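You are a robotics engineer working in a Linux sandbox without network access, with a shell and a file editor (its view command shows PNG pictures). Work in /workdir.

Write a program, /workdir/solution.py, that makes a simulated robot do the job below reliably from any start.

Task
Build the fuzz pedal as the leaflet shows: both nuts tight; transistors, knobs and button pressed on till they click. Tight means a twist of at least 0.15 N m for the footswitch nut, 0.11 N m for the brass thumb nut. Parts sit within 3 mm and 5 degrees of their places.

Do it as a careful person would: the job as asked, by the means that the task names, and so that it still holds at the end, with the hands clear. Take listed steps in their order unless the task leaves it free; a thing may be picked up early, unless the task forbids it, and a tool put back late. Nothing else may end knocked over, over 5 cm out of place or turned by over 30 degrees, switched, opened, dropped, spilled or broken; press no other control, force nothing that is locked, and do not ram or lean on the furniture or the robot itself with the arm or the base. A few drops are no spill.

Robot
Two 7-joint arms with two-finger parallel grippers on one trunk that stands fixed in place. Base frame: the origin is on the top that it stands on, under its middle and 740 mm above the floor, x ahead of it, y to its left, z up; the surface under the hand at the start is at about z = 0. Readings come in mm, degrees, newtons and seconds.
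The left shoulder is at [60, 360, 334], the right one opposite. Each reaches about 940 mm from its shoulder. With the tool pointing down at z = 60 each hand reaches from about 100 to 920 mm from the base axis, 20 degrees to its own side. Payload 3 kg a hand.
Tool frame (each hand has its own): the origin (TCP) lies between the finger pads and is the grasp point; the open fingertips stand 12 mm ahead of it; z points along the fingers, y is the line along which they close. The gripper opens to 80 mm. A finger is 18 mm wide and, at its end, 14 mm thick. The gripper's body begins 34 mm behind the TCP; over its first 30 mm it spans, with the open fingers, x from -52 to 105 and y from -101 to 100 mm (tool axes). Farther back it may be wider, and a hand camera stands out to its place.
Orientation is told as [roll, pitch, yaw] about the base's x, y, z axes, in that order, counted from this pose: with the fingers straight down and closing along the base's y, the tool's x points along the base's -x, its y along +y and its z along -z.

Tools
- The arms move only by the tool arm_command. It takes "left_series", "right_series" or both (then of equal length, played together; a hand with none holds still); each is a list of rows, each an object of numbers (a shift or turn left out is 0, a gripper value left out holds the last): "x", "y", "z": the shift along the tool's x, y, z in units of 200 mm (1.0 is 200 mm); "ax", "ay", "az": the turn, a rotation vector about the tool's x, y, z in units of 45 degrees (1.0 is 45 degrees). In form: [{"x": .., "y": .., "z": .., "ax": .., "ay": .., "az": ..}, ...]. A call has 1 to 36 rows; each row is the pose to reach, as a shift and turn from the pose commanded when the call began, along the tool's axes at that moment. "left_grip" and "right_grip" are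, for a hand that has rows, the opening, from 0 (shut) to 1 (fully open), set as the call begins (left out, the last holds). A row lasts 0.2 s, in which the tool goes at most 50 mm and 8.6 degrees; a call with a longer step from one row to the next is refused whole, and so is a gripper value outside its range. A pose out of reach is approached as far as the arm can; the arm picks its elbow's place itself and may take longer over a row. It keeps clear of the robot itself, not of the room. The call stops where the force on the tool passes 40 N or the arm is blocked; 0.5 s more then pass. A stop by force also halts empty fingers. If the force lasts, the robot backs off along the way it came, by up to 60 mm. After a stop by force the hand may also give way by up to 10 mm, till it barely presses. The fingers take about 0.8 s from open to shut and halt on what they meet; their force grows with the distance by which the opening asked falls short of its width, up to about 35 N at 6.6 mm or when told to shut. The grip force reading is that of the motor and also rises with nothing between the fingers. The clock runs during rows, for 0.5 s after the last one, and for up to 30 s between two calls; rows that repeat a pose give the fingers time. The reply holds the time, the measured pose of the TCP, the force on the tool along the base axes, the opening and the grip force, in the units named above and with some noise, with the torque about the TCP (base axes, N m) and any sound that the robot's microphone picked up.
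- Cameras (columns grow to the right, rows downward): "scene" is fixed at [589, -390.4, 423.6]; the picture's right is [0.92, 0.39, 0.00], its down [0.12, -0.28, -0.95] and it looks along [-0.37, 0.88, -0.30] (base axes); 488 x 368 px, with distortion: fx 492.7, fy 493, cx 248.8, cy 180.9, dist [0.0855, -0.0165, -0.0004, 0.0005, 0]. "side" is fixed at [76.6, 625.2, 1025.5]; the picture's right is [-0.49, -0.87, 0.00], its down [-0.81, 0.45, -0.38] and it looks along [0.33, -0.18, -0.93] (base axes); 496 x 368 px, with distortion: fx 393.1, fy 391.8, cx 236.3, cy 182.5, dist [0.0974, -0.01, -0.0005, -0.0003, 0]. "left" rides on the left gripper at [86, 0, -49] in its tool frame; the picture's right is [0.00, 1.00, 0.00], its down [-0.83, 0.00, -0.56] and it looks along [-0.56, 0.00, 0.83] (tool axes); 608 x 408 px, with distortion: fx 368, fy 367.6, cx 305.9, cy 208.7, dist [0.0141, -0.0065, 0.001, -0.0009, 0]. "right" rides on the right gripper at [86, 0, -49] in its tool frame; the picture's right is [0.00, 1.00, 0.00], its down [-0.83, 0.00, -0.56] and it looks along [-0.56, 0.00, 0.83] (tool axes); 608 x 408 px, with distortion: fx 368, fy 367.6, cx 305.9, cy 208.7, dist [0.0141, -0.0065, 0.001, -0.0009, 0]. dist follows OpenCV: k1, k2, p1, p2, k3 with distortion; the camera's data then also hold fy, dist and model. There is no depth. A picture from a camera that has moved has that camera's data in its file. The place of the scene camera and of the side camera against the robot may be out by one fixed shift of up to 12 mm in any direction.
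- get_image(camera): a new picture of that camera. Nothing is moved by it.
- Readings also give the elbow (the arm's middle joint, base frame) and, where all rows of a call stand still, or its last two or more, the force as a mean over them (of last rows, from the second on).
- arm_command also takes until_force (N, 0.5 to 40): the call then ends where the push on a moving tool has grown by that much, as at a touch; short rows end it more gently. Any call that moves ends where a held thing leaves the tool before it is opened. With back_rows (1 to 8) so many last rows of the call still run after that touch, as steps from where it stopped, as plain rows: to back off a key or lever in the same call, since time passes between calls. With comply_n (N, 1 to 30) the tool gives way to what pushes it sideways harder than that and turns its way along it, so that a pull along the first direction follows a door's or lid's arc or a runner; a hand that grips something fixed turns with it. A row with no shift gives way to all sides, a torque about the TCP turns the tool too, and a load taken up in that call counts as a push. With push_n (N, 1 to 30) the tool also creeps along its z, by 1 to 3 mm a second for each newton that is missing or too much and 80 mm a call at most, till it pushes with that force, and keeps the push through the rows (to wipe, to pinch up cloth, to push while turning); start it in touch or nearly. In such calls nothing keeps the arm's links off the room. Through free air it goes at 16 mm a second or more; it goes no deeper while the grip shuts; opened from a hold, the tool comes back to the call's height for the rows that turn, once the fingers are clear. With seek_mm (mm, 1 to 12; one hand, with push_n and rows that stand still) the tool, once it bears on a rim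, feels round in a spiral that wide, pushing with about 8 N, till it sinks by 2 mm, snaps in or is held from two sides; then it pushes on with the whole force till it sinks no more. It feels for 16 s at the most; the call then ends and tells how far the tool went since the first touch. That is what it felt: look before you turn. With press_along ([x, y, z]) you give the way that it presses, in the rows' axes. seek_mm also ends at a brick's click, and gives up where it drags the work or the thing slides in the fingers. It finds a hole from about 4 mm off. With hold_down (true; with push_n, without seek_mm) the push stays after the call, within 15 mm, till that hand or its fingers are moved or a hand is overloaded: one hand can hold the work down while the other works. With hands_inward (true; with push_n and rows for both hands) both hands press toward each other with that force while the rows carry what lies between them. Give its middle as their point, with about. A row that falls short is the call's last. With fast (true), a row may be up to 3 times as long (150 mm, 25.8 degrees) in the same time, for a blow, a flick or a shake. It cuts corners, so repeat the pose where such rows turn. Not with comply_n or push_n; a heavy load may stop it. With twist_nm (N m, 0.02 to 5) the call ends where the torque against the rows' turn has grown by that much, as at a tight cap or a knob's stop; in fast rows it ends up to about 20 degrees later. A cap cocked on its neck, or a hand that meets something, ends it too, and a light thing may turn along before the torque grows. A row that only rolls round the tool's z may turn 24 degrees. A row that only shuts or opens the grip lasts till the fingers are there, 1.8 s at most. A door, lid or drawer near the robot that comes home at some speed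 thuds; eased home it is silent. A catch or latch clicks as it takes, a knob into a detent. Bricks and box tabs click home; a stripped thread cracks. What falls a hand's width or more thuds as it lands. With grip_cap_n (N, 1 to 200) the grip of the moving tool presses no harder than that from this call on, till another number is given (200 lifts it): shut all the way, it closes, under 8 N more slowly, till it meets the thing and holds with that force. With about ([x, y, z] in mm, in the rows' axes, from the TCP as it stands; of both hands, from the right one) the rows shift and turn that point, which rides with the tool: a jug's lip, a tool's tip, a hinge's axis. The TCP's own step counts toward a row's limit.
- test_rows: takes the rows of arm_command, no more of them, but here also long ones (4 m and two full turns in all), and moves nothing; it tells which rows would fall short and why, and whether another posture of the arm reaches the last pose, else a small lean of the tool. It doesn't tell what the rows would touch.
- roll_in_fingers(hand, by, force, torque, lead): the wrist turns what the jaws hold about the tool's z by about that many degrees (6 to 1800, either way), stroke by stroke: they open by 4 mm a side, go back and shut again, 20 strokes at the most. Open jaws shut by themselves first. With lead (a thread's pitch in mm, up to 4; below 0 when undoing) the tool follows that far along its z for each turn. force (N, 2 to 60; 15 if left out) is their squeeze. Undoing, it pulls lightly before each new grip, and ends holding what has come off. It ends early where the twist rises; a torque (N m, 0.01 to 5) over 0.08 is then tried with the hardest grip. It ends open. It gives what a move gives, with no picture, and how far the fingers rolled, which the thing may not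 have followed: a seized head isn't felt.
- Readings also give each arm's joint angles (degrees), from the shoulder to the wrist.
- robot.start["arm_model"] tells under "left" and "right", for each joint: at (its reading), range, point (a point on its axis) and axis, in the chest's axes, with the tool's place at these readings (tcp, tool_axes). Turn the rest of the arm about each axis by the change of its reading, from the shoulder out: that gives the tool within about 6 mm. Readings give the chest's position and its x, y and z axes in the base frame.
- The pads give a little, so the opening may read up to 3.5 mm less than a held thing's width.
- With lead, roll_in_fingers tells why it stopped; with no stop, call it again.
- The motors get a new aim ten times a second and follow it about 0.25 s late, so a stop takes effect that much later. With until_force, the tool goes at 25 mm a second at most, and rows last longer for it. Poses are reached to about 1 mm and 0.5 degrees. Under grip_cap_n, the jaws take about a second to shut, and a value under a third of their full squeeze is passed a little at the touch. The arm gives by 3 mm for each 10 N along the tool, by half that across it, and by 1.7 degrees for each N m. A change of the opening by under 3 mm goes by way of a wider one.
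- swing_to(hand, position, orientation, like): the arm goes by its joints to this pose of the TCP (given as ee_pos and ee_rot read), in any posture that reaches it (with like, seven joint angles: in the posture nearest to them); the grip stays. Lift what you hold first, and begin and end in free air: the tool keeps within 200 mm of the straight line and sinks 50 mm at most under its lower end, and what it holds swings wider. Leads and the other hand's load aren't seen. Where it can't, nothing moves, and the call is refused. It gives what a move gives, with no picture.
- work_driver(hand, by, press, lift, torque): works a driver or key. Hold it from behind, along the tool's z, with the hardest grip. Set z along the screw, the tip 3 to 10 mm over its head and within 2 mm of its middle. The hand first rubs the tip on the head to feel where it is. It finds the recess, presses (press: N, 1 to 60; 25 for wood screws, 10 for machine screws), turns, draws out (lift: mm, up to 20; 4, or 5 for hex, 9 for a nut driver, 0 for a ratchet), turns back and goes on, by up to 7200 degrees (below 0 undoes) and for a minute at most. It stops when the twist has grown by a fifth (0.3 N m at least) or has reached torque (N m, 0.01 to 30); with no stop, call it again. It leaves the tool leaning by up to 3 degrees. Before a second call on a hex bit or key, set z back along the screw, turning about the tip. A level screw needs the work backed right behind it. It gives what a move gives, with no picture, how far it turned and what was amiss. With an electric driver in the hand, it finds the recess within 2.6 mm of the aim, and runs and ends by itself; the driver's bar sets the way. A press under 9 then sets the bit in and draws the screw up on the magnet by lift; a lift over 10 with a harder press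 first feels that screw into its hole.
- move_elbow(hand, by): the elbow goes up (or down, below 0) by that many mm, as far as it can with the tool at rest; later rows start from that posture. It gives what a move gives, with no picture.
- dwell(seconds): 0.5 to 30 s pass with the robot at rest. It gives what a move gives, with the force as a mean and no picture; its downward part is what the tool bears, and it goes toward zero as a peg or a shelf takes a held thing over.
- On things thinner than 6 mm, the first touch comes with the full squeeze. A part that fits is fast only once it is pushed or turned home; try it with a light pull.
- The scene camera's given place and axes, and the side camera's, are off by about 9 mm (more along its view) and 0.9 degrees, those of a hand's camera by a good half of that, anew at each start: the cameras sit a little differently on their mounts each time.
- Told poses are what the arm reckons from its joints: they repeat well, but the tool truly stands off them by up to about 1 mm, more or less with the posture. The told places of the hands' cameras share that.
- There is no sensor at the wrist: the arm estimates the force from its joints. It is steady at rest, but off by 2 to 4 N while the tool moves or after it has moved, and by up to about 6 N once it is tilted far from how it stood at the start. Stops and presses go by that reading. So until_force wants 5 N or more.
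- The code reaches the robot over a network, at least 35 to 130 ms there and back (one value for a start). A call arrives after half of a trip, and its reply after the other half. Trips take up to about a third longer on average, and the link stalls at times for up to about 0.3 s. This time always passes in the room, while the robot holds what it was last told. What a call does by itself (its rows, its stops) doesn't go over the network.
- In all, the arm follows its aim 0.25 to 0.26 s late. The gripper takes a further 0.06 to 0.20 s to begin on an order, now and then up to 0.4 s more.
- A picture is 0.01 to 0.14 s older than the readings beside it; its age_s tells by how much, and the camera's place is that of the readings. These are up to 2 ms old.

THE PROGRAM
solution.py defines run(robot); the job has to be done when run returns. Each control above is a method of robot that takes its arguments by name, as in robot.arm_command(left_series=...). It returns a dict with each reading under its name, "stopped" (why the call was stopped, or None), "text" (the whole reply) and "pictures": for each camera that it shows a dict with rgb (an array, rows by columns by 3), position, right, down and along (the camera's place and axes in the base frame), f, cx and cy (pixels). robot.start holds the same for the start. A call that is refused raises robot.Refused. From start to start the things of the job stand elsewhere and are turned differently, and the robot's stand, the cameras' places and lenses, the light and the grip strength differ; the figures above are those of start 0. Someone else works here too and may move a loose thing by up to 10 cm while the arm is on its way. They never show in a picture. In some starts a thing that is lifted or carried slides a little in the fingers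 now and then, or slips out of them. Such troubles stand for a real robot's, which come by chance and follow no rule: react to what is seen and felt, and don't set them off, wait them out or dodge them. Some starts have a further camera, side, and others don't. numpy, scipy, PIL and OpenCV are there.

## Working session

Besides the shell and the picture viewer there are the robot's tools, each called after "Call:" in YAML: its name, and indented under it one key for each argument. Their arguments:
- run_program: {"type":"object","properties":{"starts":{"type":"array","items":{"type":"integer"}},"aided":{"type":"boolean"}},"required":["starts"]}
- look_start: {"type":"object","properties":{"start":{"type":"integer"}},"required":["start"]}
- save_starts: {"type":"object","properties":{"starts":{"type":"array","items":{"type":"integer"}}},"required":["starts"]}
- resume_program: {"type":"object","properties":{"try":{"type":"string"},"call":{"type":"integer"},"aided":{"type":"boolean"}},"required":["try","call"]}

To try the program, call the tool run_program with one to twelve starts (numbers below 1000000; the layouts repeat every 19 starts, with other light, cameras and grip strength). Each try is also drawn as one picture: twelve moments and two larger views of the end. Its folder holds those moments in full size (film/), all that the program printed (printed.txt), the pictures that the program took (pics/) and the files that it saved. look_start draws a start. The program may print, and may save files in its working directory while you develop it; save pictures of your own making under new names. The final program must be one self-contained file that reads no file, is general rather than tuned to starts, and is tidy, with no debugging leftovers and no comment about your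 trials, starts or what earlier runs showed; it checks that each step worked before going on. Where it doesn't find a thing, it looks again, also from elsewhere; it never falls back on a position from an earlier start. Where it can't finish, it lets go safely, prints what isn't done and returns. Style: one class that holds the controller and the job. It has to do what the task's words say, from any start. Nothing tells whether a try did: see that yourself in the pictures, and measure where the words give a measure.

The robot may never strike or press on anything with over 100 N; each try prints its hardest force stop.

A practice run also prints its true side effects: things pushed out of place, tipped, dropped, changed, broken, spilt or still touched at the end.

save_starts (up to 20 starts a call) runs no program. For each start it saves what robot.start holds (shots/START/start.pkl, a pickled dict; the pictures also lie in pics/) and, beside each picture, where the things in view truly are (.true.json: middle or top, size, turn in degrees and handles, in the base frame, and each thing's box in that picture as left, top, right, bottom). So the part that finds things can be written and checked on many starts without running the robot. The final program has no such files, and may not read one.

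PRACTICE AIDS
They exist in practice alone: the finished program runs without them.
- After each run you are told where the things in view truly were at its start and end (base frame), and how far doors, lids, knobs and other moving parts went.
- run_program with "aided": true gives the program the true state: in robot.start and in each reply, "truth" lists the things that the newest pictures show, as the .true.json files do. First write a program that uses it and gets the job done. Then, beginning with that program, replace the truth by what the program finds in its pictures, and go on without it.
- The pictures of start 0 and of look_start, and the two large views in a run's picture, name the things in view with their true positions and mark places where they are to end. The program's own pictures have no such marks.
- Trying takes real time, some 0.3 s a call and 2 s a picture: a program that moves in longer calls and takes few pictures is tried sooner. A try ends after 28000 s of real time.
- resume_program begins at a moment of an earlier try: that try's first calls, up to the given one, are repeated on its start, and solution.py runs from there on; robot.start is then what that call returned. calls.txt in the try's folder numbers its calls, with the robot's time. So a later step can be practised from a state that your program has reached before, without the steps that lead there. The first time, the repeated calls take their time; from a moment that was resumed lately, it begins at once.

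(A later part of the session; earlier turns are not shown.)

```bash
cd /workdir; cat src/00_head.py src/10_init.py src/20_arm.py
```

```text
"""Build the fuzz pedal as its leaflet shows.

Lengths are in mm, poses are 4 x 4 matrices in the base frame. A part's frame has its origin under
its middle, z up and x towards the end of the pedal that carries the tall stud.
"""
import heapq
from itertools import islice
from types import SimpleNamespace

import cv2
import numpy as np
from scipy.spatial.transform import Rotation


def box(x, y, length, width, low, high):
    return ('box', x, y, length / 2, width / 2, low, high)


def cylinder(x, y, diameter, low, high, top_diameter=None):
    return ('cylinder', x, y, diameter / 2, (top_diameter or diameter) / 2, low, high)


def rim(x, y, diameter, height):
    return ('rim', x, y, diameter / 2, diameter / 2, height, height)


def frame(x=0.0, y=0.0, z=0.0, yaw=0.0, pitch=0.0, roll=0.0):
    pose = np.eye(4)
    pose[:3, :3] = Rotation.from_euler('xyz', [roll, pitch, yaw], degrees=True).as_matrix()
    pose[:3, 3] = x, y, z
    return pose


def nudge(vector):
    """The pose made of a shift and a rotation vector in degrees."""
    pose = np.eye(4)
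    pose[:3, :3] = cv2.Rodrigues(np.radians(np.array(vector[3:], float)))[0]
    pose[:3, 3] = vector[:3]
    return pose


def offset(start, end):
    """Shift and rotation vector (degrees) from one pose to another, along the first one's axes."""
    change = inverse(start) @ end
    return np.r_[change[:3, 3], Rotation.from_matrix(change[:3, :3]).as_rotvec(degrees=True)]


def carry(pose, points):
    moved = points @ np.swapaxes(pose[..., :3, :3], -1, -2)
    return moved + (pose[:3, 3] if pose.ndim == 2 else pose[:, None, :3, 3])


def above(pose, rise):
    """The tool pose drawn back along the fingers till it is so much higher."""
    pose = np.array(pose)
    pose[..., :3, 3] += pose[..., :3, 2] * rise / np.minimum(pose[..., 2:3, 2], -0.5)
    return pose


def heading(pose):
    return np.degrees(np.arctan2(pose[1, 0], pose[0, 0]))


def length(vectors):
    return np.sqrt((np.asarray(vectors) ** 2).sum(-1))


def solid(*gaps):
    """Signed distance from a box, given the distances from its faces."""
    gaps = np.array(gaps)
    return np.sqrt((np.maximum(gaps, 0) ** 2).sum(0)) + np.minimum(gaps.max(0), 0)


def on_side(kind):
    """The pose of a part that lies on its side, from the point under its middle, with x towards its top."""
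    _, _, _, radius, top_radius, _, height = SHAPES[kind][0]
    return frame(-height / 2, 0, (radius + top_radius) / 2, pitch=90)


def upright(pose):
    return pose[2, 2] > 0.5


def among(thing, things):
    return any(thing is other for other in things)


inverse = np.linalg.inv
BOTH = (1, -1)
HANDS = ('left', 'right')
FIXED = (0, 0, 0, 0, 0, 0)
DOWN = np.diag([-1.0, 1.0, -1.0, 1.0])

# The arm's links as (offset along x, twist about x, offset along z), and balls that cover each link.
LINKS = [(0, 0, 0), (0, -90, 0), (0, 90, 316), (82.5, 90, 0), (-82.5, -90, 384), (0, 90, 0), (88, 90, 0)]
WRIST_TO_TCP = 207
BALLS = np.array(
    [(0, 0, y, z, r) for y, z, r in ((-75, 0, 60), (-30, -50, 60), (0, -120, 60), (0, -180, 60))]
    + [(1, 0, y, z, r) for y, z, r in ((0, 75, 60), (-55, 35, 60), (-120, 0, 60), (-175, 0, 60))]
    + [(2, 0, 0, -85, 58), (2, 45, 30, -40, 56), (2, 82, 58, 0, 58)]
    + [(3, 0, 0, 56, 58), (3, -45, 45, 30, 56), (3, -82, 95, 0, 60)]
    + [(4, 0, 0, -220, 60), (4, 0, 45, -170, 50), (4, 0, 82, -120, 36), (4, 0, 92, -65, 40), (4, 0, 75, 0, 56)]
    + [(5, 0, 0, 5, 54), (5, 85, 32, 0, 52), (5, 88, -15, 0, 48), (6, 0, 0, 75, 48)]
    + [(7, 0, y, z, r) for y in (-74, -38, 0, 38, 74) for z, r in ((-62, 30), (-95, 33))]
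    + [(7, 0, 64, -122, 30), (7, 0, -64, -122, 30), (7, -28, 0, -62, 30), (7, -28, 0, -92, 30)]
    + [(7, 93, 0, -72, 25), (7, 50, 0, -100, 20), (7, 0, 0, -8, 20)], float)
HAND_CORNERS = np.array([(-52, y, z) for y in (-22, 0, 22) for z in (-46, -100)] + [(93.5, 0, -48), (112, 0, -80)]
                        + [(x, y, -38) for x in (-28, 28) for y in range(-100, 101, 25)])
# Points of the hand, and how far the robot keeps each from the axis of an arm's column.
KEEP_OFF = np.array([(x, y * side, z, r) for side in BOTH for x, y, z, r in (
    (0, 78, -49, 122), (-2, 82, -96, 118), (106, 9, -70, 101), (-47, 14, -49, 103), (9, 0, -126, 154), (0, 15, 0, 85))])
OUTER_BALLS = slice(18, None)
INNER_BALLS = slice(0, 9)
PARKED = np.radians([0, -30, 0, -105, 0, 90, 0])

SHAPES = {
    'base': [box(0, 0, 180, 64, 2.5, 6), box(-62, 0, 27.8, 27.8, 6, 24.7), box(-62, 0, 21.6, 21.6, 24.7, 24.7),
             cylinder(-14, 0, 6, 6, 43), cylinder(70, 0, 6, 6, 55.8)]
    + [cylinder(x, 20 * side, 5, 6, 26) for x in (-4, 64) for side in BOTH]
    + [box(30 + 26.6 * end, 0, 2.8, 33.6, 6, 13.7) for end in BOTH]
    + [box(30 + 20.1 * end, 15.4 * side, 15.8, 2.8, 6, 13.7) for end in BOTH for side in BOTH],
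    'battery': [box(0, 0, 48.5, 26.5, 0, 17.5)],
    'board': [box(0, 0, 103, 46, 0, 1.65), rim(-41.5, 0, 7.8, 1.65), rim(42.5, 0, 7.8, 1.65)]
    + [piece for side in BOTH for piece in (
        cylinder(-17.5, 13.5 * side, 16, 1.65, 6.1), rim(-17.5, 13.5 * side, 10.45, 6.1),
        cylinder(10.5, 14.5 * side, 15.8, 1.65, 18.15), cylinder(10.5, 14.5 * side, 6, 18.15, 34.8))],
    'transistor': [cylinder(0, 0, 9.5, 0, 14.3)],
    'spacer': [cylinder(0, 0, 13, 0, 16.4), rim(0, 0, 7, 16.4)],
    'footswitch': [box(0, 0, 19.6, 19.6, 0, 27), cylinder(0, 0, 11.2, 27, 40), cylinder(0, 0, 7.7, 40, 49)],
    'cover': [box(0, 0, 172, 56, 0, 43), rim(-62, 0, 13.4, 43), rim(70, 0, 7.5, 43),
              rim(38, 14.5, 8.75, 43), rim(38, -14.5, 8.75, 43)],
    'thumb nut': [cylinder(0, 0, 15.6, 0, 10), rim(0, 0, 6.7, 10)],
    'footswitch nut': [cylinder(0, 0, 23.2, 0, 8.4), rim(0, 0, 12.6, 8.4)],
    'knob': [cylinder(0, 0, 17, 0, 14, 15), rim(0, 0, 11, 14.3)],
    'button': [cylinder(0, 0, 22, 0, 10)],
    'guitar knob': [cylinder(0, 0, 23.5, 0, 15, 22), rim(0, 0, 17.2, 15.5)],
    'guitar switch tip': [cylinder(0, 0, 12, 0, 17.2, 6.4)],
}
# The colours of each kind of thing and where they show; the first one is where the search for it starts.
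PAINT = {
    'cover': [('yellow', rim(-42, 0, 8, 43)), ('yellow', box(0, 0, 164, 49, 43, 43)), ('plain', box(0, 0, 220, 104, 22, 22))],
    'base': [('dark', rim(-62, 0, 8, 18)), ('dark', box(-62, 0, 24.5, 24.5, 24, 24)), ('dark', box(3.4, 0, 0.1, 30, 12, 12)),
             ('dark', box(56.6, 0, 0.1, 30, 12, 12)), ('not dark', box(-62, 0, 46, 54, 6, 6))],
    'board': [('green', rim(32, 0, 4, 1)), ('green', box(0, 0, 97, 40, 1, 1)), ('plain', box(0, 0, 115, 58, 0, 0)),
              ('light', rim(-17.5, 13.5, 13.2, 6)), ('light', rim(-17.5, -13.5, 13.2, 6))],
    'battery': [('green', rim(16, 0, 4, 17.5)), ('green', box(0, 0, 42, 22, 17.5, 17.5))],
    'footswitch': [('blue', rim(0, 0, 16, 14)), ('blue', box(0, 0, 17, 17, 26, 26))],
    'transistor': [('red', rim(0, 0, 4, 12))],
    'thumb nut': [('yellow', rim(0, 0, 12, 9))],
    'spacer': [('light', rim(0, 0, 10, 16.7))],
    'knob': [('light', rim(0, 0, 13.5, 14))],
    'footswitch nut': [('odd', rim(0, 0, 19, 9)), ('plain', rim(0, 0, 19, 9))],
    'button': [('dark', rim(0, 0, 17, 9)), ('dark', rim(0, 0, 7, 11))],
    'guitar knob': [('dark', rim(0, 0, 21.5, 12))],
    'guitar switch tip': [('light', rim(0, 0, 4, 14))],
}
# Further colours that show when a thing stands alone on the table.
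PAINT_ALONE = {
    'cover': [('dark', rim(-62, 0, 3, 43))],
    'base': [('plain', box(30, 0, 24, 14, 6, 6))],
    'board': [],
    'battery': [('plain', box(0, 0, 68, 46, 9, 9))],
    'footswitch': [('plain', rim(0, 0, 50, 14))],
    'transistor': [('plain', rim(0, 0, 24, 8))],
    'thumb nut': [('plain', rim(0, 0, 28, 5))],
    'spacer': [('not light', rim(0, 0, 2, 16.7)), ('not light', rim(0, 0, 24, 14))],
    'knob': [('not light', rim(0, 0, 28, 10)), ('not dark', rim(0, 0, 4, 14.7))],
    'footswitch nut': [('not light', rim(0, 0, 4, 9)), ('not odd', rim(0, 0, 42, 4))],
    'button': [('not dark', rim(0, 0, 38, 5))],
    'guitar knob': [('not dark', rim(0, 0, 9, 15)), ('not dark', rim(0, 0, 42, 7))],
    'guitar switch tip': [('not light', rim(0, 0, 20, 10))],
}
# Points that are white on the battery's label, and green when it lies the other way round.
LABEL = np.array([(x, y, 17.5) for x, y in ((-5.5, 5), (2.5, 8), (2.5, 2.3), (-1, 2.2), (-2.7, -5), (2, -6.7))])
ANY_TURN = tuple(range(0, 360, 15))
SYMMETRY = {'base': (0,), 'battery': (0,), 'board': (0,), 'cover': (0,), 'footswitch': (0, 90, 180, 270)}
SEARCH_TURNS = {**dict.fromkeys(SYMMETRY, (-6, -3, 0, 3, 6)), 'footswitch': range(-42, 45, 7)}
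# How a part is held: where (x, y), how far the fingertips stay over its foot, its width there, and the hand's turns.
HOLDS = {
    'base': [(-14, 0, 30, 6, ANY_TURN[::2])],
    'battery': [(0, 0, 4, 26.5, (0, 180))],
    'board': [(10.5, 0, 5, 44.8, (0, 180))],
    'transistor': [(0, 0, 6.5, 9.6, (0,))],
    'spacer': [(0, 0, 5, 13, (0,))],
    'footswitch': [(0, 0, 10, 19.8, (0,))],
    'cover': [(-34, 0, 20, 56, (0,)), (34, 0, 20, 56, (180,))],
    'thumb nut': [(0, 0, 2.5, 16, (0,))],
    'footswitch nut': [(0, 0, 2.5, 24, (0,))],
    'knob': [(0, 0, 3, 16.5, (0,))],
    'button': [(0, 0, 2.5, 22, (0,))],
}
# Further holds that serve to fetch a part from a tight corner, but not to fit it.
SPARE_HOLDS = {
    'base': [(-62, 0, 10, 27.8, (0, 90, 180, 270)), (70, 0, 40, 6, ANY_TURN[::2])],
    'battery': [(0, 0, 4, 48, (90, 270)), (14, 0, 4, 26.5, (0, 180)), (-14, 0, 4, 26.5, (0, 180))],
    'board': [(10.5, 14.5 * side, 20, 6, ANY_TURN[::2]) for side in BOTH],
    'transistor': [(0, 0, 2, 9.6, (0,))],
    'spacer': [(0, 0, 2, 13, (0,))],
    'footswitch': [(0, 0, 28, 11.8, (0, 22, 45, 68))],
    'cover': [(x, 0, 20, 56, (0, 180)) for x in (0, 54, -54, 74, -74)],
}
# Leans of the hand, each with how far the part then stands ahead of the grasp point.
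LEANS = [(0, 0), (-18, 0), (20, 0), (-34, 0), (40, 0), (-34, 4), (55, 3), (-34, 7), (55, 7)]
# Leans of the hand for taking a part that lies on its side and for standing it up; it rights itself by the rest.
TUMBLES = [(-34, 45), (45, -34)]
PECKS = [(0, 0), (1, 0), (-1, 0), (0, 1), (0, -1), (1.4, 1), (-1.4, -1), (1.4, -1), (-1.4, 1), (2.2, 0), (-2.2, 0)]
CALIBRATION_VIEWS = [(0, 0, (-70, -20, 200)), (0, 0, (70, -20, 200)), (60, 30, (0, 0, 200)), (120, 0, (0, -55, 170)),
                     (180, 25, (-70, -20, 210)), (180, 25, (70, -20, 210)), (240, 0, (0, 25, 220)), (300, 30, (0, -45, 190))]
HOVER = 72
ATTEMPTS = 9
WALL_GAP = 12
RAKE = 75
LARGE = ('cover', 'board', 'base')
# The leaflet's steps: part, what it goes on, its seat there, how far over the seat it is still clear, and the way.
STEPS = [SimpleNamespace(kind=kind, host=host, seat=frame(*seat), entry=entry, way=way) for kind, host, seat, entry, way in (
    ('battery', 'base', (30, 0, 6), 8, 'lay'),
    ('board', 'base', (27.5, 0, 26), 31, 'lay'),
    ('transistor', 'board', (-17.5, 13.5, 1.65), 4.5, 'press'),
    ('transistor', 'board', (-17.5, -13.5, 1.65), 4.5, 'press'),
    ('spacer', 'base', (-14, 0, 27.65), 16.5, 'lay'),
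    ('spacer', 'base', (70, 0, 27.65), 29.5, 'lay'),
    ('footswitch', 'base', (-62, 0, 18), 7, 'lay'),
    ('cover', 'base', (0, 0, 6), 62, 'lay'),
    ('thumb nut', 'cover', (70, 0, 43), 8, 'screw'),
    ('footswitch nut', 'cover', (-62, 0, 43), 20, 'screw'),
    ('knob', 'cover', (38, 14.5, 45), 11, 'press'),
    ('knob', 'cover', (38, -14.5, 45), 11, 'press'),
    ('button', 'cover', (-62, 0, 54), 9, 'press'))]
TIGHT = {'thumb nut': 0.11, 'footswitch nut': 0.15}
NUT_HEIGHT = {'thumb nut': 11.0, 'footswitch nut': 9.0}
THREAD_PITCH = 1.0
THREAD_LENGTH = 6.0
SHORT_STROKES = 48
TWIST_ERROR = 0.25
STRANGERS = ['guitar knob'] * 3 + ['guitar switch tip']
LEAFLET_LEAN = np.radians(27)
TRAVEL_FLOOR = 74


class PedalBuilder:
    """Controls both arms, finds the parts with the hand cameras and builds the pedal."""

    def __init__(self, robot):
        self.robot = robot
        self.wall = 530.0
        self.leaflet = frame(450, 600)
        self.things = [SimpleNamespace(kind=kind, pose=None, seat=None, near=None)
                       for kind in ['base'] + [step.kind for step in STEPS] + STRANGERS]
        self.things[0].seat = np.eye(4)
        self.random, self.whim = np.random.default_rng(1), 0.0
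        self.known_edges, self.fittings, self.reserved = {}, [], []
        self.todo, self.resumed = list(STEPS), None
        self.arms = [self.make_arm(hand) for hand in HANDS]

    def log(self, *words):
        print(*words)

    def trace(self, *words):
        pass

    # ---------------------------------------------------------------- kinematics

    def make_arm(self, hand):
        model = self.robot.start['arm_model'][hand]
        side = -1 if hand == 'left' else 1
        sign = np.array([side, 1, side, -1, side, -1, side])
        zero = np.array([0, 0, 0, 0, 0, 180, 45 * side])
        limits = np.sort(np.radians(np.array(model['range']) * sign[:, None] + zero[:, None]), axis=1)
        arm = SimpleNamespace(
            name=hand, sign=sign, zero=zero, low=limits[:, 0], high=limits[:, 1],
            shoulder=np.add(model['point'][0], self.robot.start['chest position']),
            flange=frame(z=WRIST_TO_TCP), calibrated=False, load=None, roadmap=None, refused=[],
            parked=PARKED + np.radians(zero) * (np.arange(7) == 6))
        arm.low[4], arm.high[4], arm.high[5] = np.radians([-135, 135, 195])
        self.note(self.robot.start, arm)
        arm.flange = frame(z=WRIST_TO_TCP, yaw=45 * round(heading(inverse(self.links(arm, arm.q)[0, 7]) @ arm.pose) / 45))
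        arm.aim, arm.camera = arm.pose, inverse(arm.pose) @ self.camera_pose(self.robot.start['pictures'][hand])
        return arm

    @staticmethod
    def links(arm, postures):
        """The frames of the seven links and of the tool, for each posture."""
        postures = np.atleast_2d(postures)
        frames = np.zeros((len(postures), 8, 4, 4))
        pose = np.eye(4)
        pose[:3, 3] = arm.shoulder
        for joint, (along, twist, up) in enumerate(LINKS):
            c, s = np.cos(postures[:, joint]), np.sin(postures[:, joint])
            ct, st = np.cos(np.radians(twist)), np.sin(np.radians(twist))
            step = np.zeros((len(postures), 4, 4))
            step[:, :3, 0] = np.c_[c, s * ct, s * st]
            step[:, :3, 1] = np.c_[-s, c * ct, c * st]
            step[:, :3, 2] = 0, -st, ct
            step[:, :, 3] = along, -st * up, ct * up, 1
            pose = frames[:, joint] = pose @ step
        frames[:, 7] = pose @ arm.flange
        return frames

    @staticmethod
    def postures(arm, poses, step=5):
        """All postures that give the tool poses, by the last joint's angle, and the pose that each one gives."""
        last = np.arange(arm.low[6] + 0.05, arm.high[6], np.radians(step))
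        index = np.repeat(np.arange(len(poses)), len(last))
        q7 = np.tile(last, len(poses))[:, None]
        hub = (np.asarray(poses) @ inverse(arm.flange))[index]
        x6 = hub[:, :3, 0] * np.cos(q7) - hub[:, :3, 1] * np.sin(q7)
< truncated lines 307-367 >
...      solid(z * np.sin(LEAFLET_LEAN) - u * np.cos(LEAFLET_LEAN), v - 210, z - 268),
                solid(np.hypot(x, y) - 50, z - 70), solid(np.abs(x + 24) - 96, np.abs(y) - 28, np.abs(z - 92) - 16),
                np.hypot(x + 15 + 0.1 * z, y) - 28]
        for arm in self.arms:
            ahead, aside = x - arm.shoulder[0], y - arm.shoulder[1]
            gaps.append(solid(np.hypot(ahead - np.clip(ahead, -90, 0), aside) - 73 + 0.08 * z.clip(0, 140), z - 140))
            gaps.append(solid(np.abs(ahead + 70) - 88, np.abs(aside) - 94, z - 22))
        return np.min(gaps, 0)

    def tool_gap(self, poses, load=None, floor=-100.0):
        """The least distance of the hand and its load from the room, and from the zone that the robot keeps free."""
        hand = BALLS[BALLS[:, 0] == 7]
        balls, marks = carry(poses, hand[:, 1:4]), carry(poses, KEEP_OFF[:, :3])
        gaps = np.minimum(self.room_gap(balls), balls[..., 2] - floor) - hand[:, 4]
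        gaps[:, -1] += 10
        gaps = [gaps] + [length(marks[..., :2] - arm.shoulder[:2] * (1.07, 0.983)) - KEEP_OFF[:, 3] + 2 for arm in self.arms]
        if load:
            points = carry(poses @ load.grip, self.cloud(load.kind, 25))
            gaps.append(np.minimum(self.room_gap(points) + 8, points[..., 2] - floor))
        return np.hstack(gaps).min(1)

    def arm_gap(self, arm, postures, floor=-100.0, beside=None):
        """The least distance of the arm from the room and the robot, and of the hand and its load from a floor.

        The other arm is taken as parked, unless its posture is given.
        """
        postures = np.atleast_2d(postures)
        balls, radius = self.balls(arm, postures), BALLS[:, 4]
        other, limb = self.other(arm), (BALLS[:, 0] > 0) & (BALLS[:, 0] < 7)
        gap = (np.minimum(self.room_gap(balls[:, limb]), balls[:, limb, 2] - 25) - radius[limb]).min(1)
        folded = np.degrees(postures[:, 3] - 0.3 * postures[:, 4]) + 179
        gap = np.min([gap, self.wall - 60 - balls[:, 0, 1], 5 + 6 * folded], 0)
        for mine, theirs, sizes in ((OUTER_BALLS, balls[:, INNER_BALLS], radius[INNER_BALLS] + 8),
                                    (slice(4, None), self.balls(other, other.parked if beside is None else beside), radius + 5)):
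            own = balls[:, mine]
            square = (own ** 2).sum(2)[:, :, None] + (theirs ** 2).sum(2)[:, None] - 2 * own @ theirs.transpose(0, 2, 1)
            gap = np.minimum(gap, (np.sqrt(square.clip(0)) - radius[mine, None] - sizes).min((1, 2)))
        return np.minimum(gap, self.tool_gap(self.links(arm, postures)[:, 7], arm.load, floor))

    def cloud(self, kind, step=3.0):
        """Points on a part's edges and sides and, for the cover, on its top."""
        solids = SHAPES[kind] + [rim(x, y, 2 * a, z) for form, x, y, a, _, low, high in SHAPES[kind] if form == 'cylinder'
                                 for z in np.arange(low + 2 * step, high, 2 * step)]
        if kind == 'cover':
            solids.append(box(0, 0, 140, 20, 43, 43))
        return self.edges(solids, step)[:, :3]

    @staticmethod
    def hand_corners(opening):
        return np.vstack([HAND_CORNERS] + [(x, side * (opening / 2 + 14), 12) for x in (-9, 9) for side in BOTH])

    def hand_gap(self, poses, opening, things):
        """For each tool pose, how near the hand is to the things; below zero if it meets the table."""
        poses, half = np.asarray(poses), opening / 2
        gaps = np.where(carry(poses, self.hand_corners(opening))[..., 2].min(1) > 0.8, 100.0, -1.0)
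        for thing in things:
            near = (length(thing.pose[:3, 3] - poses[:, :3, 3]) < 300) & (gaps > 0)
            points = carry(thing.pose, self.cloud(thing.kind))
            x, y, z = np.moveaxis((points - poses[near, None, :3, 3]) @ poses[near, :3, :3], -1, 0)
            y = np.abs(y)
            parts = [solid(np.abs(x) - 9, np.abs(y - half - 7) - 7, z - 12), solid(np.abs(x) - 32, y - 102, z + 34),
                     solid(np.abs(x) - 11, np.abs(y - half - 15) - 11, z + 10), solid(np.abs(x - 26) - 78, y - 22, z + 46),
                     solid(np.hypot(x, y) - 58, z + 110)]
            gaps[near] = np.minimum(gaps[near], np.min(parts, (0, 2)))
        return gaps

    def other(self, arm):
        return self.arms[arm is self.arms[0]]

    @staticmethod
    def idle(arm):
        return np.abs(arm.q - arm.parked).max() < 0.3

    # ---------------------------------------------------------------- moving

    @staticmethod
    def note(reply, arm):
        roll, pitch, yaw = reply[arm.name + '_ee_rot']
        arm.pose = frame(*reply[arm.name + '_ee_pos'], yaw, pitch, roll) @ DOWN
        arm.q = np.radians(np.array(reply[arm.name + '_joint angles']) * arm.sign + arm.zero)
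        arm.gap = reply[arm.name + '_finger_gap']
        arm.force = np.array(reply[arm.name + '_force'])
        arm.twist = reply[arm.name + '_wrist_torque'][2]

    def call(self, control, **arguments):
        reply = getattr(self.robot, control)(**arguments)
        for arm in self.arms:
            self.note(reply, arm)
        return reply

    def foresee(self, arm, changes):
        """A setback if the arm, which picks its own posture on a straight move, would then touch something."""
        postures = [arm.q]
        for change in changes:
            postures.append(self.follow(arm, postures[-1], arm.aim @ nudge(change))[0][0])
        gaps = self.arm_gap(arm, postures, beside=self.other(arm).q)
        if gaps.min() < min(-10, gaps[0] - 3):
            self.trace('foreseen', gaps, np.degrees(arm.q).round())
            arm.refused.append(arm.q)
            raise RuntimeError('the arm has no room for a move')

    def send(self, arm, changes, opening=None, **options):
        """Play rows of shifts and turns; the reply tells whether they were stopped."""
        self.foresee(arm, changes)
        options[arm.name + '_series'] = [dict(zip(('x', 'y', 'z', 'ax', 'ay', 'az'), row.tolist()))
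                                         for row in np.array(changes) / np.repeat([200, 45], 3)]
        if opening is not None:
            options[arm.name + '_grip'] = float(np.clip(opening / 80, 0, 1))
        reply = self.call('arm_command', **options)
        arm.aim = arm.pose if reply['stopped'] or 'out of reach' in reply['text'] else arm.aim @ nudge(changes[-1])
        self.check_load(arm, reply)
        if reply['stopped'] and not options.keys() & {'until_force', 'twist_nm'}:
            raise RuntimeError('the hand was stopped on its way')
        return reply

    def check_load(self, arm, reply):
        if arm.load and (arm.gap < arm.load.width - 3 or 'left the tool' in str(reply['stopped'])):
            thing, arm.load = arm.load, None
            self.lose(thing, arm.pose[:3, 3])
            raise RuntimeError(f'the {thing.kind} slipped out of the fingers')

    def move(self, arm, *poses, step=35.0, opening=None, **options):
        """Take the tool straight to one pose after the other."""
        rows = [np.zeros(6)]
        for pose in poses:
            leg = offset(arm.aim, pose) - rows[-1]
            count = int(np.clip(np.ceil(max(length(leg[:3]) / step, length(leg[3:]) / 7)), 1, 36 // len(poses)))
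            rows += list(rows[-1] + np.linspace(0, 1, count + 1)[1:, None] * leg)
        return self.send(arm, rows[1:] or rows, opening, **options)

    def roll(self, arm, angle, opening=None, push=0.0, step=23.0, **options):
        """Set the fingers, then roll the tool about its own axis, pushed so much farther along it."""
        angles = np.linspace(0, angle, int(abs(angle) / step) + 2)
        rows = [(0, 0, push * (turned != 0) * (1 + abs(turned) / 600), 0, 0, turned) for turned in angles]
        return self.send(arm, rows, opening, **options)

    def settle(self, arm, pose):
        """Go to a pose in free air and take out what the arm is then still off by."""
        reply = self.move(arm, pose)
        for _ in range(2):
            error = offset(arm.pose, pose)
            if reply['stopped'] or length(error[:2]) < 0.6 and abs(error[2]) < 1.5 and length(error[3:]) < 0.5:
                break
            reply = self.move(arm, arm.aim @ nudge(error))
        return reply

    @staticmethod
    def allowed(arm, postures):
        """Which postures are not like one to which the robot refused to swing."""
        return np.all([np.abs(postures - old).max(1) > 0.35 for old in arm.refused] + [np.ones(len(postures))], 0)

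    def route(self, arm, goal):
        """Postures by which the arm can swing to the goal, clear of everything, or None."""
        def gaps(postures):
            return self.arm_gap(arm, postures, TRAVEL_FLOOR - 20, self.other(arm).q)

        ends = np.array([arm.q, goal])
        margin = min(20.0, gaps(ends).min() - 2)
        if arm.roadmap is None:
            random = np.random.default_rng(0)
            side = np.sign(arm.shoulder[1])
            poses = [frame(x, y * side, z, yaw) @ DOWN for x, y, z, yaw in
                     random.uniform([150, -100, 200, -180], [560, 480, 620, 180], (400, 4))]
            arm.roadmap = random.permutation(self.postures(arm, poses, 25)[0])[:900]
        tools = self.links(arm, ends)[:, 7]
        nodes = [arm.parked[None], arm.roadmap]
        for shift in ((0, 0, 30), (0, 0, 60), (0, 0, 130), (60, 0, 100), (-50, 0, 100), (60, -60, 100), (60, 60, 100)):
            lifted, reached = self.follow(arm, ends, frame(*shift) @ tools)
            nodes.append(lifted[reached])
        nodes = np.vstack(nodes)
        nodes = np.vstack([ends, nodes[(gaps(nodes) > 25) & self.allowed(arm, nodes)]])
        weights = np.array([1.5, 1.5, 1.5, 1.2, 1, 1, 0.5])
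        remaining = length((nodes - goal) * weights)
        tolls = 0.3 + bool(arm.load) * (self.links(arm, nodes)[:, 7, 2, 3] - tools[:, 2, 3].max()).clip(0) / 100
        queue, parents = [(0.0, 0.0, 0, 0)], {}
        for _ in range(4000):
            if not queue:
                break
            _, cost, node, parent = heapq.heappop(queue)
            if node in parents:
                continue
            count = int(np.abs(nodes[node] - nodes[parent]).max() / 0.05) + 2
            leg = np.linspace(nodes[parent], nodes[node], count)
            near = np.minimum(length(leg - ends[0]), length(leg - ends[1]))
            if node and (gaps(leg) < np.minimum(20, margin + 30 * near)).any():
                continue
            parents[node] = parent
            if node == 1:
                path = [1]
                while path[0]:
                    path.insert(0, parents[path[0]])
                return nodes[path]
            costs = cost + length((nodes - nodes[node]) * weights) + tolls
            for after in np.r_[1, np.argsort(costs + remaining)[:30], np.argsort(costs)[:30]]:
                heapq.heappush(queue, (costs[after] + 1.5 * remaining[after], costs[after], after, node))
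        return None

    def swing(self, arm, start, end):
        """Swing along one leg of a route, in halves where need be; False if the arm did not get to its end."""
        track = self.links(arm, np.linspace(start, end, 9))[:, 7]
        bow = track[:, :3, 3] - np.linspace(track[0, :3, 3], track[-1, :3, 3], 9)
        angles = Rotation.from_matrix((track[-1] @ DOWN)[:3, :3]).as_euler('xyz', degrees=True)
        reply = None
        if length(bow).max() < 120 and track[:, 2, 3].min() > track[[0, -1], 2, 3].min() - 30:
            try:
                reply = self.call('swing_to', hand=arm.name, position=track[-1, :3, 3].tolist(),
                                  orientation=angles.tolist(), like=((np.degrees(end) - arm.zero) * arm.sign).tolist())
            except self.robot.Refused as refusal:
                self.trace('swing refused', refusal, arm, np.degrees(arm.q).round(1).tolist(), np.degrees(end).round(1).tolist())
        if reply is None:
            middle = (start + end) / 2
            return np.abs(end - start).max() > 0.3 and self.swing(arm, start, middle) and self.swing(arm, middle, end)
        there = not reply['stopped'] and length(offset(arm.pose, track[-1])[:3]) < 8
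        self.trace('swing', arm, end, there)
        arm.aim = track[-1] if there else arm.pose
        self.check_load(arm, reply)
        return there

    def travel(self, arm, goal):
        """Park the other arm and swing to a posture; False if there is no way."""
        other = self.other(arm)
        if goal is not arm.parked and not self.idle(other) and not self.travel(other, other.parked):
            return False
        for _ in range(3):
            if np.abs(arm.q - goal).max() < 0.01:
                return True
            path = self.route(arm, goal)
            if path is None:
                break
            missed = next((end for start, end in zip(path, path[1:]) if not self.swing(arm, start, end)), None)
            if missed is None:
                return True
            if (missed == goal).all():
                break
            arm.refused.append(missed)
        arm.refused.append(goal)
        return False

    def options(self, arm, poses, rise=0.0, margin=5.0, start=None):
        """The best posture for each tool pose that the arm can take and also reach from `rise` above it.

        Gives (cost, index of the pose, posture above it), cheapest first. Postures like `start` are cheaper.
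        """
        poses = np.reshape(poses, (-1, 4, 4))
        free = np.flatnonzero(self.tool_gap(poses) > margin) if len(poses) else []
        if not len(free):
            return []
        low, index = self.postures(arm, poses[free], 5 if len(free) < 40 else 10)
        if not len(low):
            return []
        index = free[index]
        slack = np.minimum(low - arm.low, arm.high - low)
        cost = (np.clip(0.45 - slack, 0, None) ** 2).sum(1) * 25 + 0.25 * (low[:, [2, 4]] ** 2).sum(1)
        cost += 8 * np.clip(low[:, 3] + 0.8, 0, None) + self.whim * self.random.random(len(poses))[index]
        cost += 0.12 * length(low - arm.q) if start is None else 0.6 * length((low - start) * (1, 1, 1, 1, 1, 1, 0.3))
        gap = np.concatenate([self.arm_gap(arm, low[first:first + 500]) for first in range(0, len(low), 500)])
        cost += ((45 - gap).clip(0) / 20) ** 2 + ((15 - gap).clip(0) / 4) ** 2
        order = np.lexsort((cost, index))
        order = order[gap[order] > margin]
        order = order[np.arange(len(order)) - np.searchsorted(index[order], index[order]) < 8]
        high, index, cost = low[order], index[order], cost[order]
        for share in (0.5, 1) if rise and len(order) else ():
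            high, reached = self.follow(arm, high, above(poses[index], rise * share))
            cost = np.where(reached & (self.arm_gap(arm, high) > margin), cost, np.inf)
        best, usable = {}, np.flatnonzero(np.isfinite(cost) & self.allowed(arm, high))
        for i in usable[np.argsort(cost[usable])]:
            best.setdefault(index[i], (cost[i], index[i], high[i]))
        return list(best.values())
```

```bash
cd /workdir; cat src/50_handle.py
```

```text
    # ---------------------------------------------------------------- handling

    def go(self, arm, poses):
        """Travel to the handiest of the tool poses; gives its number, or None."""
        for _, number, posture in self.options(arm, poses)[:3]:
            if self.travel(arm, posture):
                return number
        return None

    @staticmethod
    def aimed(arm, target, spot, yaw, lean):
        """The tool pose, so turned and leant, from which the target lies at a spot of the camera's frame."""
        pose = frame(yaw=yaw) @ DOWN @ frame(pitch=lean)
        return frame(*(target - carry(pose @ arm.camera, np.array(spot, float)))) @ pose

    def calibration_poses(self, arm, thing, wanted):
        middle = carry(thing.pose, np.array([0, 0, 25.0 if thing.kind in LARGE else 10.0]))
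        return [self.aimed(arm, middle, spot, yaw + turn, lean) for yaw, lean, spot in wanted for turn in (-25, 0, 25)]

    def calibrate(self, arm):
        """Find how the camera sits on the hand, from views of one part from several sides."""
        def merit(thing):
            reachable = {number // 3 for _, number, _ in self.options(arm, self.calibration_poses(arm, thing, CALIBRATION_VIEWS))}
            return (len(reachable) + 2 * (thing.kind == 'cover') + 2 * (thing.kind in LARGE)) * (len(reachable) >= 4)

        merits = [(merit(thing), thing) for thing in self.known() if thing.kind in SYMMETRY]
        for _, thing in sorted((each for each in merits if each[0]), key=lambda each: -each[0]):
            known, views, guides, wanted = thing.pose, [], [], list(CALIBRATION_VIEWS)
            while wanted:
                number = self.go(arm, self.calibration_poses(arm, thing, wanted))
                if number is None:
                    break
                wanted.pop(number // 3)
                view = self.look(arm)
                self.search(view, thing, 28, (-4, 0, 4))
                share, count = self.fit([thing], [view], (8, 8, 8, 0.7, 0.7, 3), reaches=(10, 6, 4, 2.5, 1.5))
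                if share > 0.65 and count > 80:
                    views.append(view)
                    guides.append(inverse(view.tool @ arm.camera) @ thing.pose)
                thing.pose = known
            if len(views) >= 4:
                camera = arm.camera
                self.fit([thing], views, (20, 20, 1, 0, 0, 5), (5, 5, 5, 1, 1, 1), (80, 20, 6), guides)
                share, _ = self.fit([thing], views, (2, 2, 1, 0, 0, 1), (2, 2, 2, 0.5, 0.5, 0.5))
                self.trace('calibrated', arm.name, thing.kind, len(views), share, offset(camera, arm.camera))
                if share > 0.65:
                    self.put(thing, frame(*thing.pose[:2, 3], known[2, 3], heading(thing.pose)))
                    arm.calibrated = True
                    return
                arm.camera, thing.pose = camera, known

    def locate(self, thing, views, radius=0.0):
        """Measure a thing in close views, searching within the radius; a setback if it is not there."""
        if thing.seat is not None:
            thing.pose = frame(z=thing.seat[2, 3] - thing.pose[2, 3]) @ thing.pose
        known = thing.pose
        if radius:
            self.search(views[-1], thing, radius, self.search_turns(thing))
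        share, count = self.fit([thing], views, self.sliding(thing, 3, 0.5, 3), reaches=(5, 3, 2, 1.5, 1.5))
        self.trace('locate', thing.kind, share, count, offset(known, thing.pose))
        if share < 0.45 or count < 20:
            self.lose(thing)
            raise RuntimeError(f'the {thing.kind} is not where it was')
        self.put(thing, thing.pose)

    @staticmethod
    def sliding(thing, across, up, turn):
        """The spread, along and about its own axes, of a thing that can only slide and turn on the table."""
        vertical = np.abs(thing.pose[2, :3])
        return np.r_[across + (up - across) * vertical, turn * vertical]

    def vantage(self, arm, posture, thing):
        """Of the postures beside this one, the one from which the thing shows best, with no load hanging over it."""
        tool, view = self.links(arm, posture)[0, 7], self.blank(arm)
        shifts = np.array([(-back, aside, 0) for back in (0, 35, 70, 105, -60) for aside in (0, -55, 55, -110, 110)])
        poses = np.array([frame(*carry(frame(yaw=heading(tool)), shift)) @ tool for shift in shifts])
        postures, reached = self.follow(arm, np.tile(posture, (len(poses), 1)), poses)
        merits = reached * (self.arm_gap(arm, postures) > 15) * (1 - length(shifts * (1, 1.5, 0) + (35, 0, 0)) / 400)
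        for number in np.flatnonzero(merits):
            view.tool = poses[number]
            over = arm.load and (np.abs((inverse(thing.pose) @ view.tool)[:2, 3]) < np.add(SHAPES[thing.kind][0][3:5], 12)).all()
            merits[number] *= len(self.outline(view, thing, step=3)[0]) * (0.6 if over else 1)
        return postures[merits.argmax()] if merits.any() else posture

    def look_at(self, arm, thing):
        """Take a picture of a thing under the hand."""
        self.move(arm, self.links(arm, self.vantage(arm, arm.q, thing))[0, 7])
        return self.look(arm)

    def blank(self, arm):
        return self.make_view(arm, self.robot.start['pictures'][arm.name])

    @staticmethod
    def grips(kind, fetching=False):
        """The ways to hold a part: the tool's pose in its frame, the width between the pads, and a cost."""
        found = []
        for number, (x, y, tips, width, turns) in enumerate(HOLDS[kind] + SPARE_HOLDS.get(kind, []) * fetching):
            for lean, ahead in LEANS[:None if fetching else 1]:
                tool = frame(ahead * np.sign(lean)) @ DOWN @ frame(pitch=lean)
                height = max(tips - carry(tool, np.array([(9, 0, 12), (-9, 0, 12)]))[:, 2].min(),
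                             2.5 - carry(tool, HAND_CORNERS)[:, 2].min())
                found += [SimpleNamespace(pose=frame(x, y, height, turn) @ tool, width=width, righted=None,
                                          cost=(abs(lean) + abs(x)) / 20 + ahead + 0.3 * number) for turn in turns]
        return found

    def tumbling_grips(self, kind):
        """The ways to hold a part that lies on its side, each with the grip that it counts as when it is stood up."""
        rest, width, found = on_side(kind), HOLDS[kind][0][3], []
        for leans in TUMBLES:
            tools = np.array([DOWN @ frame(pitch=lean) for lean in leans])
            heights = np.maximum(1.2 - carry(tools, self.hand_corners(0))[..., 2].min(1), (rest[2, 3], 2 - rest[0, 3]))
            ahead, along = np.linalg.solve(tools[:, 2, [0, 2]], heights - (rest[2, 3], 3 - rest[0, 3]))
            take, put = tools @ frame(ahead, 0, along)
            righted = SimpleNamespace(pose=frame(z=3 - rest[0, 3]) @ put, width=width, cost=0)
            found.append(SimpleNamespace(pose=inverse(rest) @ frame(z=rest[2, 3], yaw=180 * (leans[0] < 0)) @ take,
                                         width=width, righted=righted, cost=0))
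        return found

    def holds(self, kind, places, grips, play, things):
        """The ways, clear of the things, to hold a part at one of the places with one of the grips."""
        places = np.array([place @ frame(yaw=turn) for place in places
                           for turn in (SYMMETRY.get(kind, ANY_TURN) if upright(place) else (0,))])
        found = []
        for grip in grips:
            tools = places @ grip.pose
            gaps = np.min([self.hand_gap(above(tools, rise), grip.width + play, things)
                           for rise in ((0, 10, 25) if tools[:, 2, 2].max() > -0.99 else (0,))], 0)
            found += [SimpleNamespace(grip=grip, place=place, tool=tool, cost=grip.cost + 6 / (gap + 1))
                      for place, tool, gap in zip(places, tools, gaps) if gap > 0.7]
        return found

    def stances(self, arm, holds, start=None, margin=5.0):
        """The holds that the arm can take, each with the posture over it, cheapest first."""
        found = [SimpleNamespace(**{**vars(holds[i]), 'cost': holds[i].cost + cost, 'arm': arm, 'posture': posture})
                 for cost, i, posture in self.options(arm, [hold.tool for hold in holds], HOVER, margin, start)]
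        return sorted(found, key=lambda stance: stance.cost)

    def takes(self, thing, things, fetching=True):
        """The stances in which either arm can take the thing from among the things, cheapest first."""
        grips = self.grips(thing.kind, fetching) if upright(thing.pose) else self.tumbling_grips(thing.kind) * fetching
        holds = self.holds(thing.kind, [thing.pose], grips, 10, things)
        found = [take for arm in self.arms for take in self.stances(arm, holds, margin=5 if fetching else 12)]
        for take in found:
            take.cost += 1.5 * self.idle(take.arm) + 3 * (not take.arm.calibrated)
        return sorted(found, key=lambda take: take.cost)

    def plan(self, thing, places, fetching=False):
        """The cheapest way to take the thing and to put it at one of the places with the same grip."""
        best, tried = None, set()
        for take in self.takes(thing, self.known(thing), fetching) if places else ():
            if (take.arm.name, id(take.grip)) in tried or best and best.cost < take.cost + take.grip.cost + 1:
                continue
            tried.add((take.arm.name, id(take.grip)))
            holds = self.holds(thing.kind, places, [take.grip.righted or take.grip], 5, self.known(thing))
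            for put in self.stances(take.arm, holds, take.posture)[:1]:
                if not best or take.cost + put.cost < best.cost:
                    best = SimpleNamespace(cost=take.cost + put.cost, thing=thing, take=take, put=put)
        return best

    def reach(self, arm, posture):
        if not self.travel(arm, posture):
            raise RuntimeError('the arm found no way')

    def check_grip(self, arm, view):
        """A setback if the held part has slid or turned in the fingers, so that it is put down and taken afresh."""
        thing, known = arm.load, view.tool @ arm.load.grip
        thing.pose = known
        before = self.fit([thing], [view], (0.3, 0.3, 0.3, 0, 0, 0), reaches=(2, 1.5))[0]
        slides = np.array([(x, 0, z) for x in np.arange(-3, 3.1, 0.5) for z in np.arange(-1, 10, 0.5)])
        shifts, pinch, fits = slides @ view.tool[:3, :3].T, np.abs(thing.grip[1, :3]), []
        for turn, tilt in [(turn, tilt) for turn in (0, -3, 3)[:1 + 2 * (thing.kind == 'board')]
                           for tilt in (0, -4, 4)[:1 + 2 * (thing.kind in SYMMETRY)]]:
            pose = view.tool @ frame(yaw=turn, pitch=tilt) @ thing.grip
            merits = self.match(view, thing, pose, shifts, 0) - length(slides * (0.03, 0, 0.01))
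            thing.pose = frame(*shifts[merits.argmax()]) @ pose
            share, count = self.fit([thing], [view], np.r_[0.6 - 0.4 * pinch, 3 * pinch + (0, 0, 2 * (thing.kind == 'board'))])
            fits.append(((share - 0.01 * abs(tilt)) * (count > 20), thing.pose))
        share, thing.pose = max(fits, key=lambda each: each[0])
        points = self.cloud(thing.kind, 8)
        moved = length(carry(thing.pose, points) - carry(known, points)).max()
        self.trace('grip', thing.kind, before, share, moved, offset(known, thing.pose))
        if share > max(before + 0.15, 0.4) and moved > 2.2 and self.whim < 3:
            raise RuntimeError(f'the {thing.kind} has slid in the fingers')

    def come_to(self, thing, stance):
        """Look at the thing from close by and lower the open fingers beside it."""
        arm, grip, opening = stance.arm, stance.grip.pose, stance.grip.width + 10
        if not arm.calibrated:
            self.calibrate(arm)
        self.put(thing, stance.place)
        self.reach(arm, self.vantage(arm, stance.posture, thing))
        views = [self.look(arm)]
        self.locate(thing, views, 12)
        if self.hand_gap([thing.pose @ grip], opening, self.known(thing))[0] < 0.2:
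            raise RuntimeError(f'there is no room for this grip on the {thing.kind}')
        clear = carry(thing.pose, self.cloud(thing.kind))[:, 2].max() + 20 - (thing.pose @ grip)[2, 3]
        self.move(arm, above(thing.pose @ grip, HOVER), above(thing.pose @ grip, clear), opening=opening)
        self.locate(thing, views + [self.look(arm)])
        self.move(arm, above(thing.pose @ grip, clear - 2), thing.pose @ grip, until_force=10)
        if length(offset(thing.pose @ grip, arm.pose)[:3]) > 2.5:
            arm.refused.append(stance.posture)
            raise RuntimeError(f'the fingers met something on the way to the {thing.kind}')

    def pick(self, plan):
        """Take the thing, see how it sits in the fingers and lift it."""
        thing, arm, grip, width = plan.thing, plan.take.arm, plan.take.grip.pose, plan.take.grip.width
        self.trace('pick', thing.kind, arm.name, plan.cost, offset(np.eye(4), grip))
        self.come_to(thing, plan.take)
        self.move(arm, opening=0)
        self.trace('gripped', offset(thing.pose @ grip, arm.pose), arm.gap, arm.force)
        if not width - 3.5 < arm.gap < width + 1.5:
            self.move(arm, opening=width + 10)
            self.lose(thing)
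            raise RuntimeError(f'the fingers did not close on the {thing.kind}')
        thing.grip, thing.width, thing.origin, arm.load = inverse(arm.pose) @ thing.pose, arm.gap, thing.pose, thing
        spread = self.sliding(thing, 0.1, 1, 2) + np.r_[1.5 * np.abs(thing.grip[1, :3]), 0, 0, 0]
        share, count = self.fit([thing], [self.look(arm)], spread)
        self.trace('in hand', share, count, offset(thing.origin, thing.pose))
        thing.grip = inverse(arm.pose) @ thing.pose
        if plan.take.grip.righted:
            thing.grip, thing.origin = inverse(plan.take.grip.righted.pose), plan.put.place
        self.move(arm, above(arm.aim, HOVER))

    def placings(self, arm, places):
        """The stances in which the arm can put its load at one of the places."""
        grip = SimpleNamespace(pose=inverse(arm.load.grip), width=arm.gap, cost=0)
        return self.stances(arm, self.holds(arm.load.kind, places, [grip], 5, self.known()), arm.q)

    def release(self, arm):
        thing, arm.load = arm.load, None
        self.put(thing, arm.pose @ thing.grip)
        self.move(arm, opening=arm.gap + 5)
        self.move(arm, above(arm.aim, HOVER))

    def set_down(self, arm, places):
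        """Put the load on the table, at the handiest of the places where nothing is in its way."""
        thing, tried = arm.load, []
        for stance in self.placings(arm, list(places)):
            if len(tried) == 3 or any(length(stance.place[:3, 3] - old) < 10 for old in tried):
                continue
            tried.append(stance.place[:3, 3])
            if not self.travel(arm, stance.posture):
                continue
            home = stance.tool
            self.move(arm, above(home, HOVER), above(home, 14))
            self.move(arm, frame(z=4) @ home, frame(z=-5) @ home, until_force=7)
            if arm.pose[2, 3] - home[2, 3] < 7:
                self.release(arm)
                return self.put(thing, stance.place)
            self.move(arm, above(home, HOVER))
        raise RuntimeError(f'the {thing.kind} could not be put down')

    def free_places(self, thing, near, apart=0.0, yaw=0.0, things=None):
        """Handy places with room for the thing and the fingers; first those so far from a point, and so turned."""
        floor = np.ones((500, 500), np.uint8)
        for other in things or self.known(thing) + self.reserved:
            cells = carry(other.pose, self.cloud(other.kind, 8))[:, :2] / 3 + 150
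            cv2.fillConvexPoly(floor, cv2.convexHull(cells.astype(np.int32)), 0)
        floor = 3 * cv2.distanceTransform(floor, cv2.DIST_L2, 5)
        spots = np.array([(x, y) for x in range(170, 470, 15) for y in np.arange(self.wall - 640, self.wall - 110, 15)])
        turns = range(-180, 180, 30) if len(SYMMETRY.get(thing.kind, ())) == 1 else (0,)
        places = np.tile([frame(yaw=yaw + turn) for turn in turns], (len(spots), 1, 1))
        places[:, :2, 3] = np.repeat(spots, len(turns), 0)
        a, b = SHAPES[thing.kind][0][3:5]
        sole = [(x, y, 90) for x in np.linspace(-a, a, int(a / 6) + 2) for y in np.linspace(-b, b, int(b / 6) + 2)]
        columns, rows, _ = np.moveaxis(carry(places, np.array(sole)) / 3 + 150, -1, 0).astype(int)
        room = floor[rows, columns].min(1)
        cramped = (130 - self.room_gap(carry(places, np.array([(-a, 0, 90), (a, 0, 90)]))).min(1)).clip(0)
        merit = np.minimum(room, 40) - 0.5 * cramped - 0.1 * np.abs(length(places[:, :2, 3] - near[:2]) - apart)
        merit = np.where(room > 14, merit - 0.05 * np.abs(np.tile(turns, len(spots))), -np.inf)
        ends = carry(places, np.array([(a, 0, 0)]))[:, 0]
        while np.isfinite(merit.max()):
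            yield places[merit.argmax()]
            merit[length(ends - ends[merit.argmax()]) < 50] = -np.inf

    def loose(self):
        return [thing for thing in self.known() if thing.kind in HOLDS and thing.seat is None]

    def apart(self, one, other):
        """How far apart two things are, seen from above."""
        one, other = (carry(thing.pose, self.cloud(thing.kind, 8))[:, :2] for thing in (one, other))
        return length(one[:, None] - other).min()

    def blockers(self, thing, spared):
        """The loose neighbours that keep the hand from the thing."""
        loose = [other for other in self.loose() if not among(other, spared)]
        staying = [other for other in self.known(thing) if not among(other, loose)]
        if not self.takes(thing, staying):
            return []
        for other in sorted(loose, key=lambda other: -self.apart(thing, other)):
            if self.takes(thing, staying + [other]):
                staying.append(other)
        return [other for other in loose if not among(other, staying)]

    def rakes(self, cover, things):
        """The stances with the fingers behind a long side of the cover, from which it can be drawn into reach."""
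        _, _, _, _, half, _, top = SHAPES['cover'][0]
        grips = [SimpleNamespace(pose=frame(along, side * (half + 11.5), top + 3, 90 * side) @ DOWN @ frame(pitch=lean),
                                 pull=-side * RAKE, width=64, cost=abs(along) / 10 - lean / 10)
                 for side in BOTH if self.takes(SimpleNamespace(kind='cover', pose=cover.pose @ frame(0, -side * RAKE)), things)
                 for along in (0, -15, 15, -30, 30) for lean in (0, -18, -30, -35, -40)]
        holds = self.holds('cover', [cover.pose], grips, 10, things + [cover])
        return sorted((stance for arm in self.arms for stance in self.stances(arm, holds)), key=lambda stance: stance.cost)

    def rake(self, cover, spared):
        """Draw the cover away from what keeps the hand from gripping it; False if there is no way to."""
        stances = self.rakes(cover, [other for other in self.known(cover) if not among(other, self.loose())])
        if not stances:
            return False
        arm, grip, reserved = stances[0].arm, stances[0].grip, self.reserved
        places = np.array([cover.pose @ frame(0, grip.pull * share) for share in np.linspace(0, 1.2, 7)])
        lane = [SimpleNamespace(kind='cover', pose=place) for place in places]
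        self.reserved = reserved + lane
        cleared = all(self.relocate(other, lambda: self.free_places(other, places[-1, :3, 3], 280), spared)
                      for other in self.loose() if other is not cover and (
                          min(self.apart(other, each) for each in lane) < 15 or self.hand_gap(places @ grip.pose, 74, [other]).min() < 3))
        self.reserved = reserved
        if cleared:
            self.come_to(cover, stances[0])
            cover.pose = cover.pose @ frame(0, grip.pull)
            self.move(arm, cover.pose @ grip.pose, step=5, until_force=15)
            self.move(arm, frame(z=TRAVEL_FLOOR - 30) @ arm.aim)
        return cleared

    def relocate(self, thing, find_places, spared=()):
        """Move a loose thing to one of the first places found, after what is in the hand's way; False if there is no way to."""
        spared = [*spared, thing]
        for _ in range(4):
            if self.takes(thing, self.known(thing)):
                places = iter(find_places())
                while some := list(islice(places, 3)):
                    if plan := self.plan(thing, some, True):
                        self.pick(plan)
                        self.set_down(plan.take.arm, [plan.put.place])
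                        return True
                return False
            if not any(self.relocate(other, lambda: self.free_places(other, thing.pose[:3, 3], 280), spared)
                       for other in self.blockers(thing, spared)) and not (thing.kind == 'cover' and self.rake(thing, spared)):
                break
        return False

    def roll_room(self, arm, posture, pose):
        """How far the tool can roll back and forth at a pose near a posture, in degrees."""
        room = []
        for way in (-10, 10):
            turned, now = 0, posture
            while True:
                now, reached = self.follow(arm, now, pose @ frame(yaw=turned + way))
                if not reached[0] or abs(now[0, 6]) > 2.6 or self.arm_gap(arm, now)[0] < 12 or abs(turned) == 140:
                    break
                turned += way
            room.append(turned)
        return room
```

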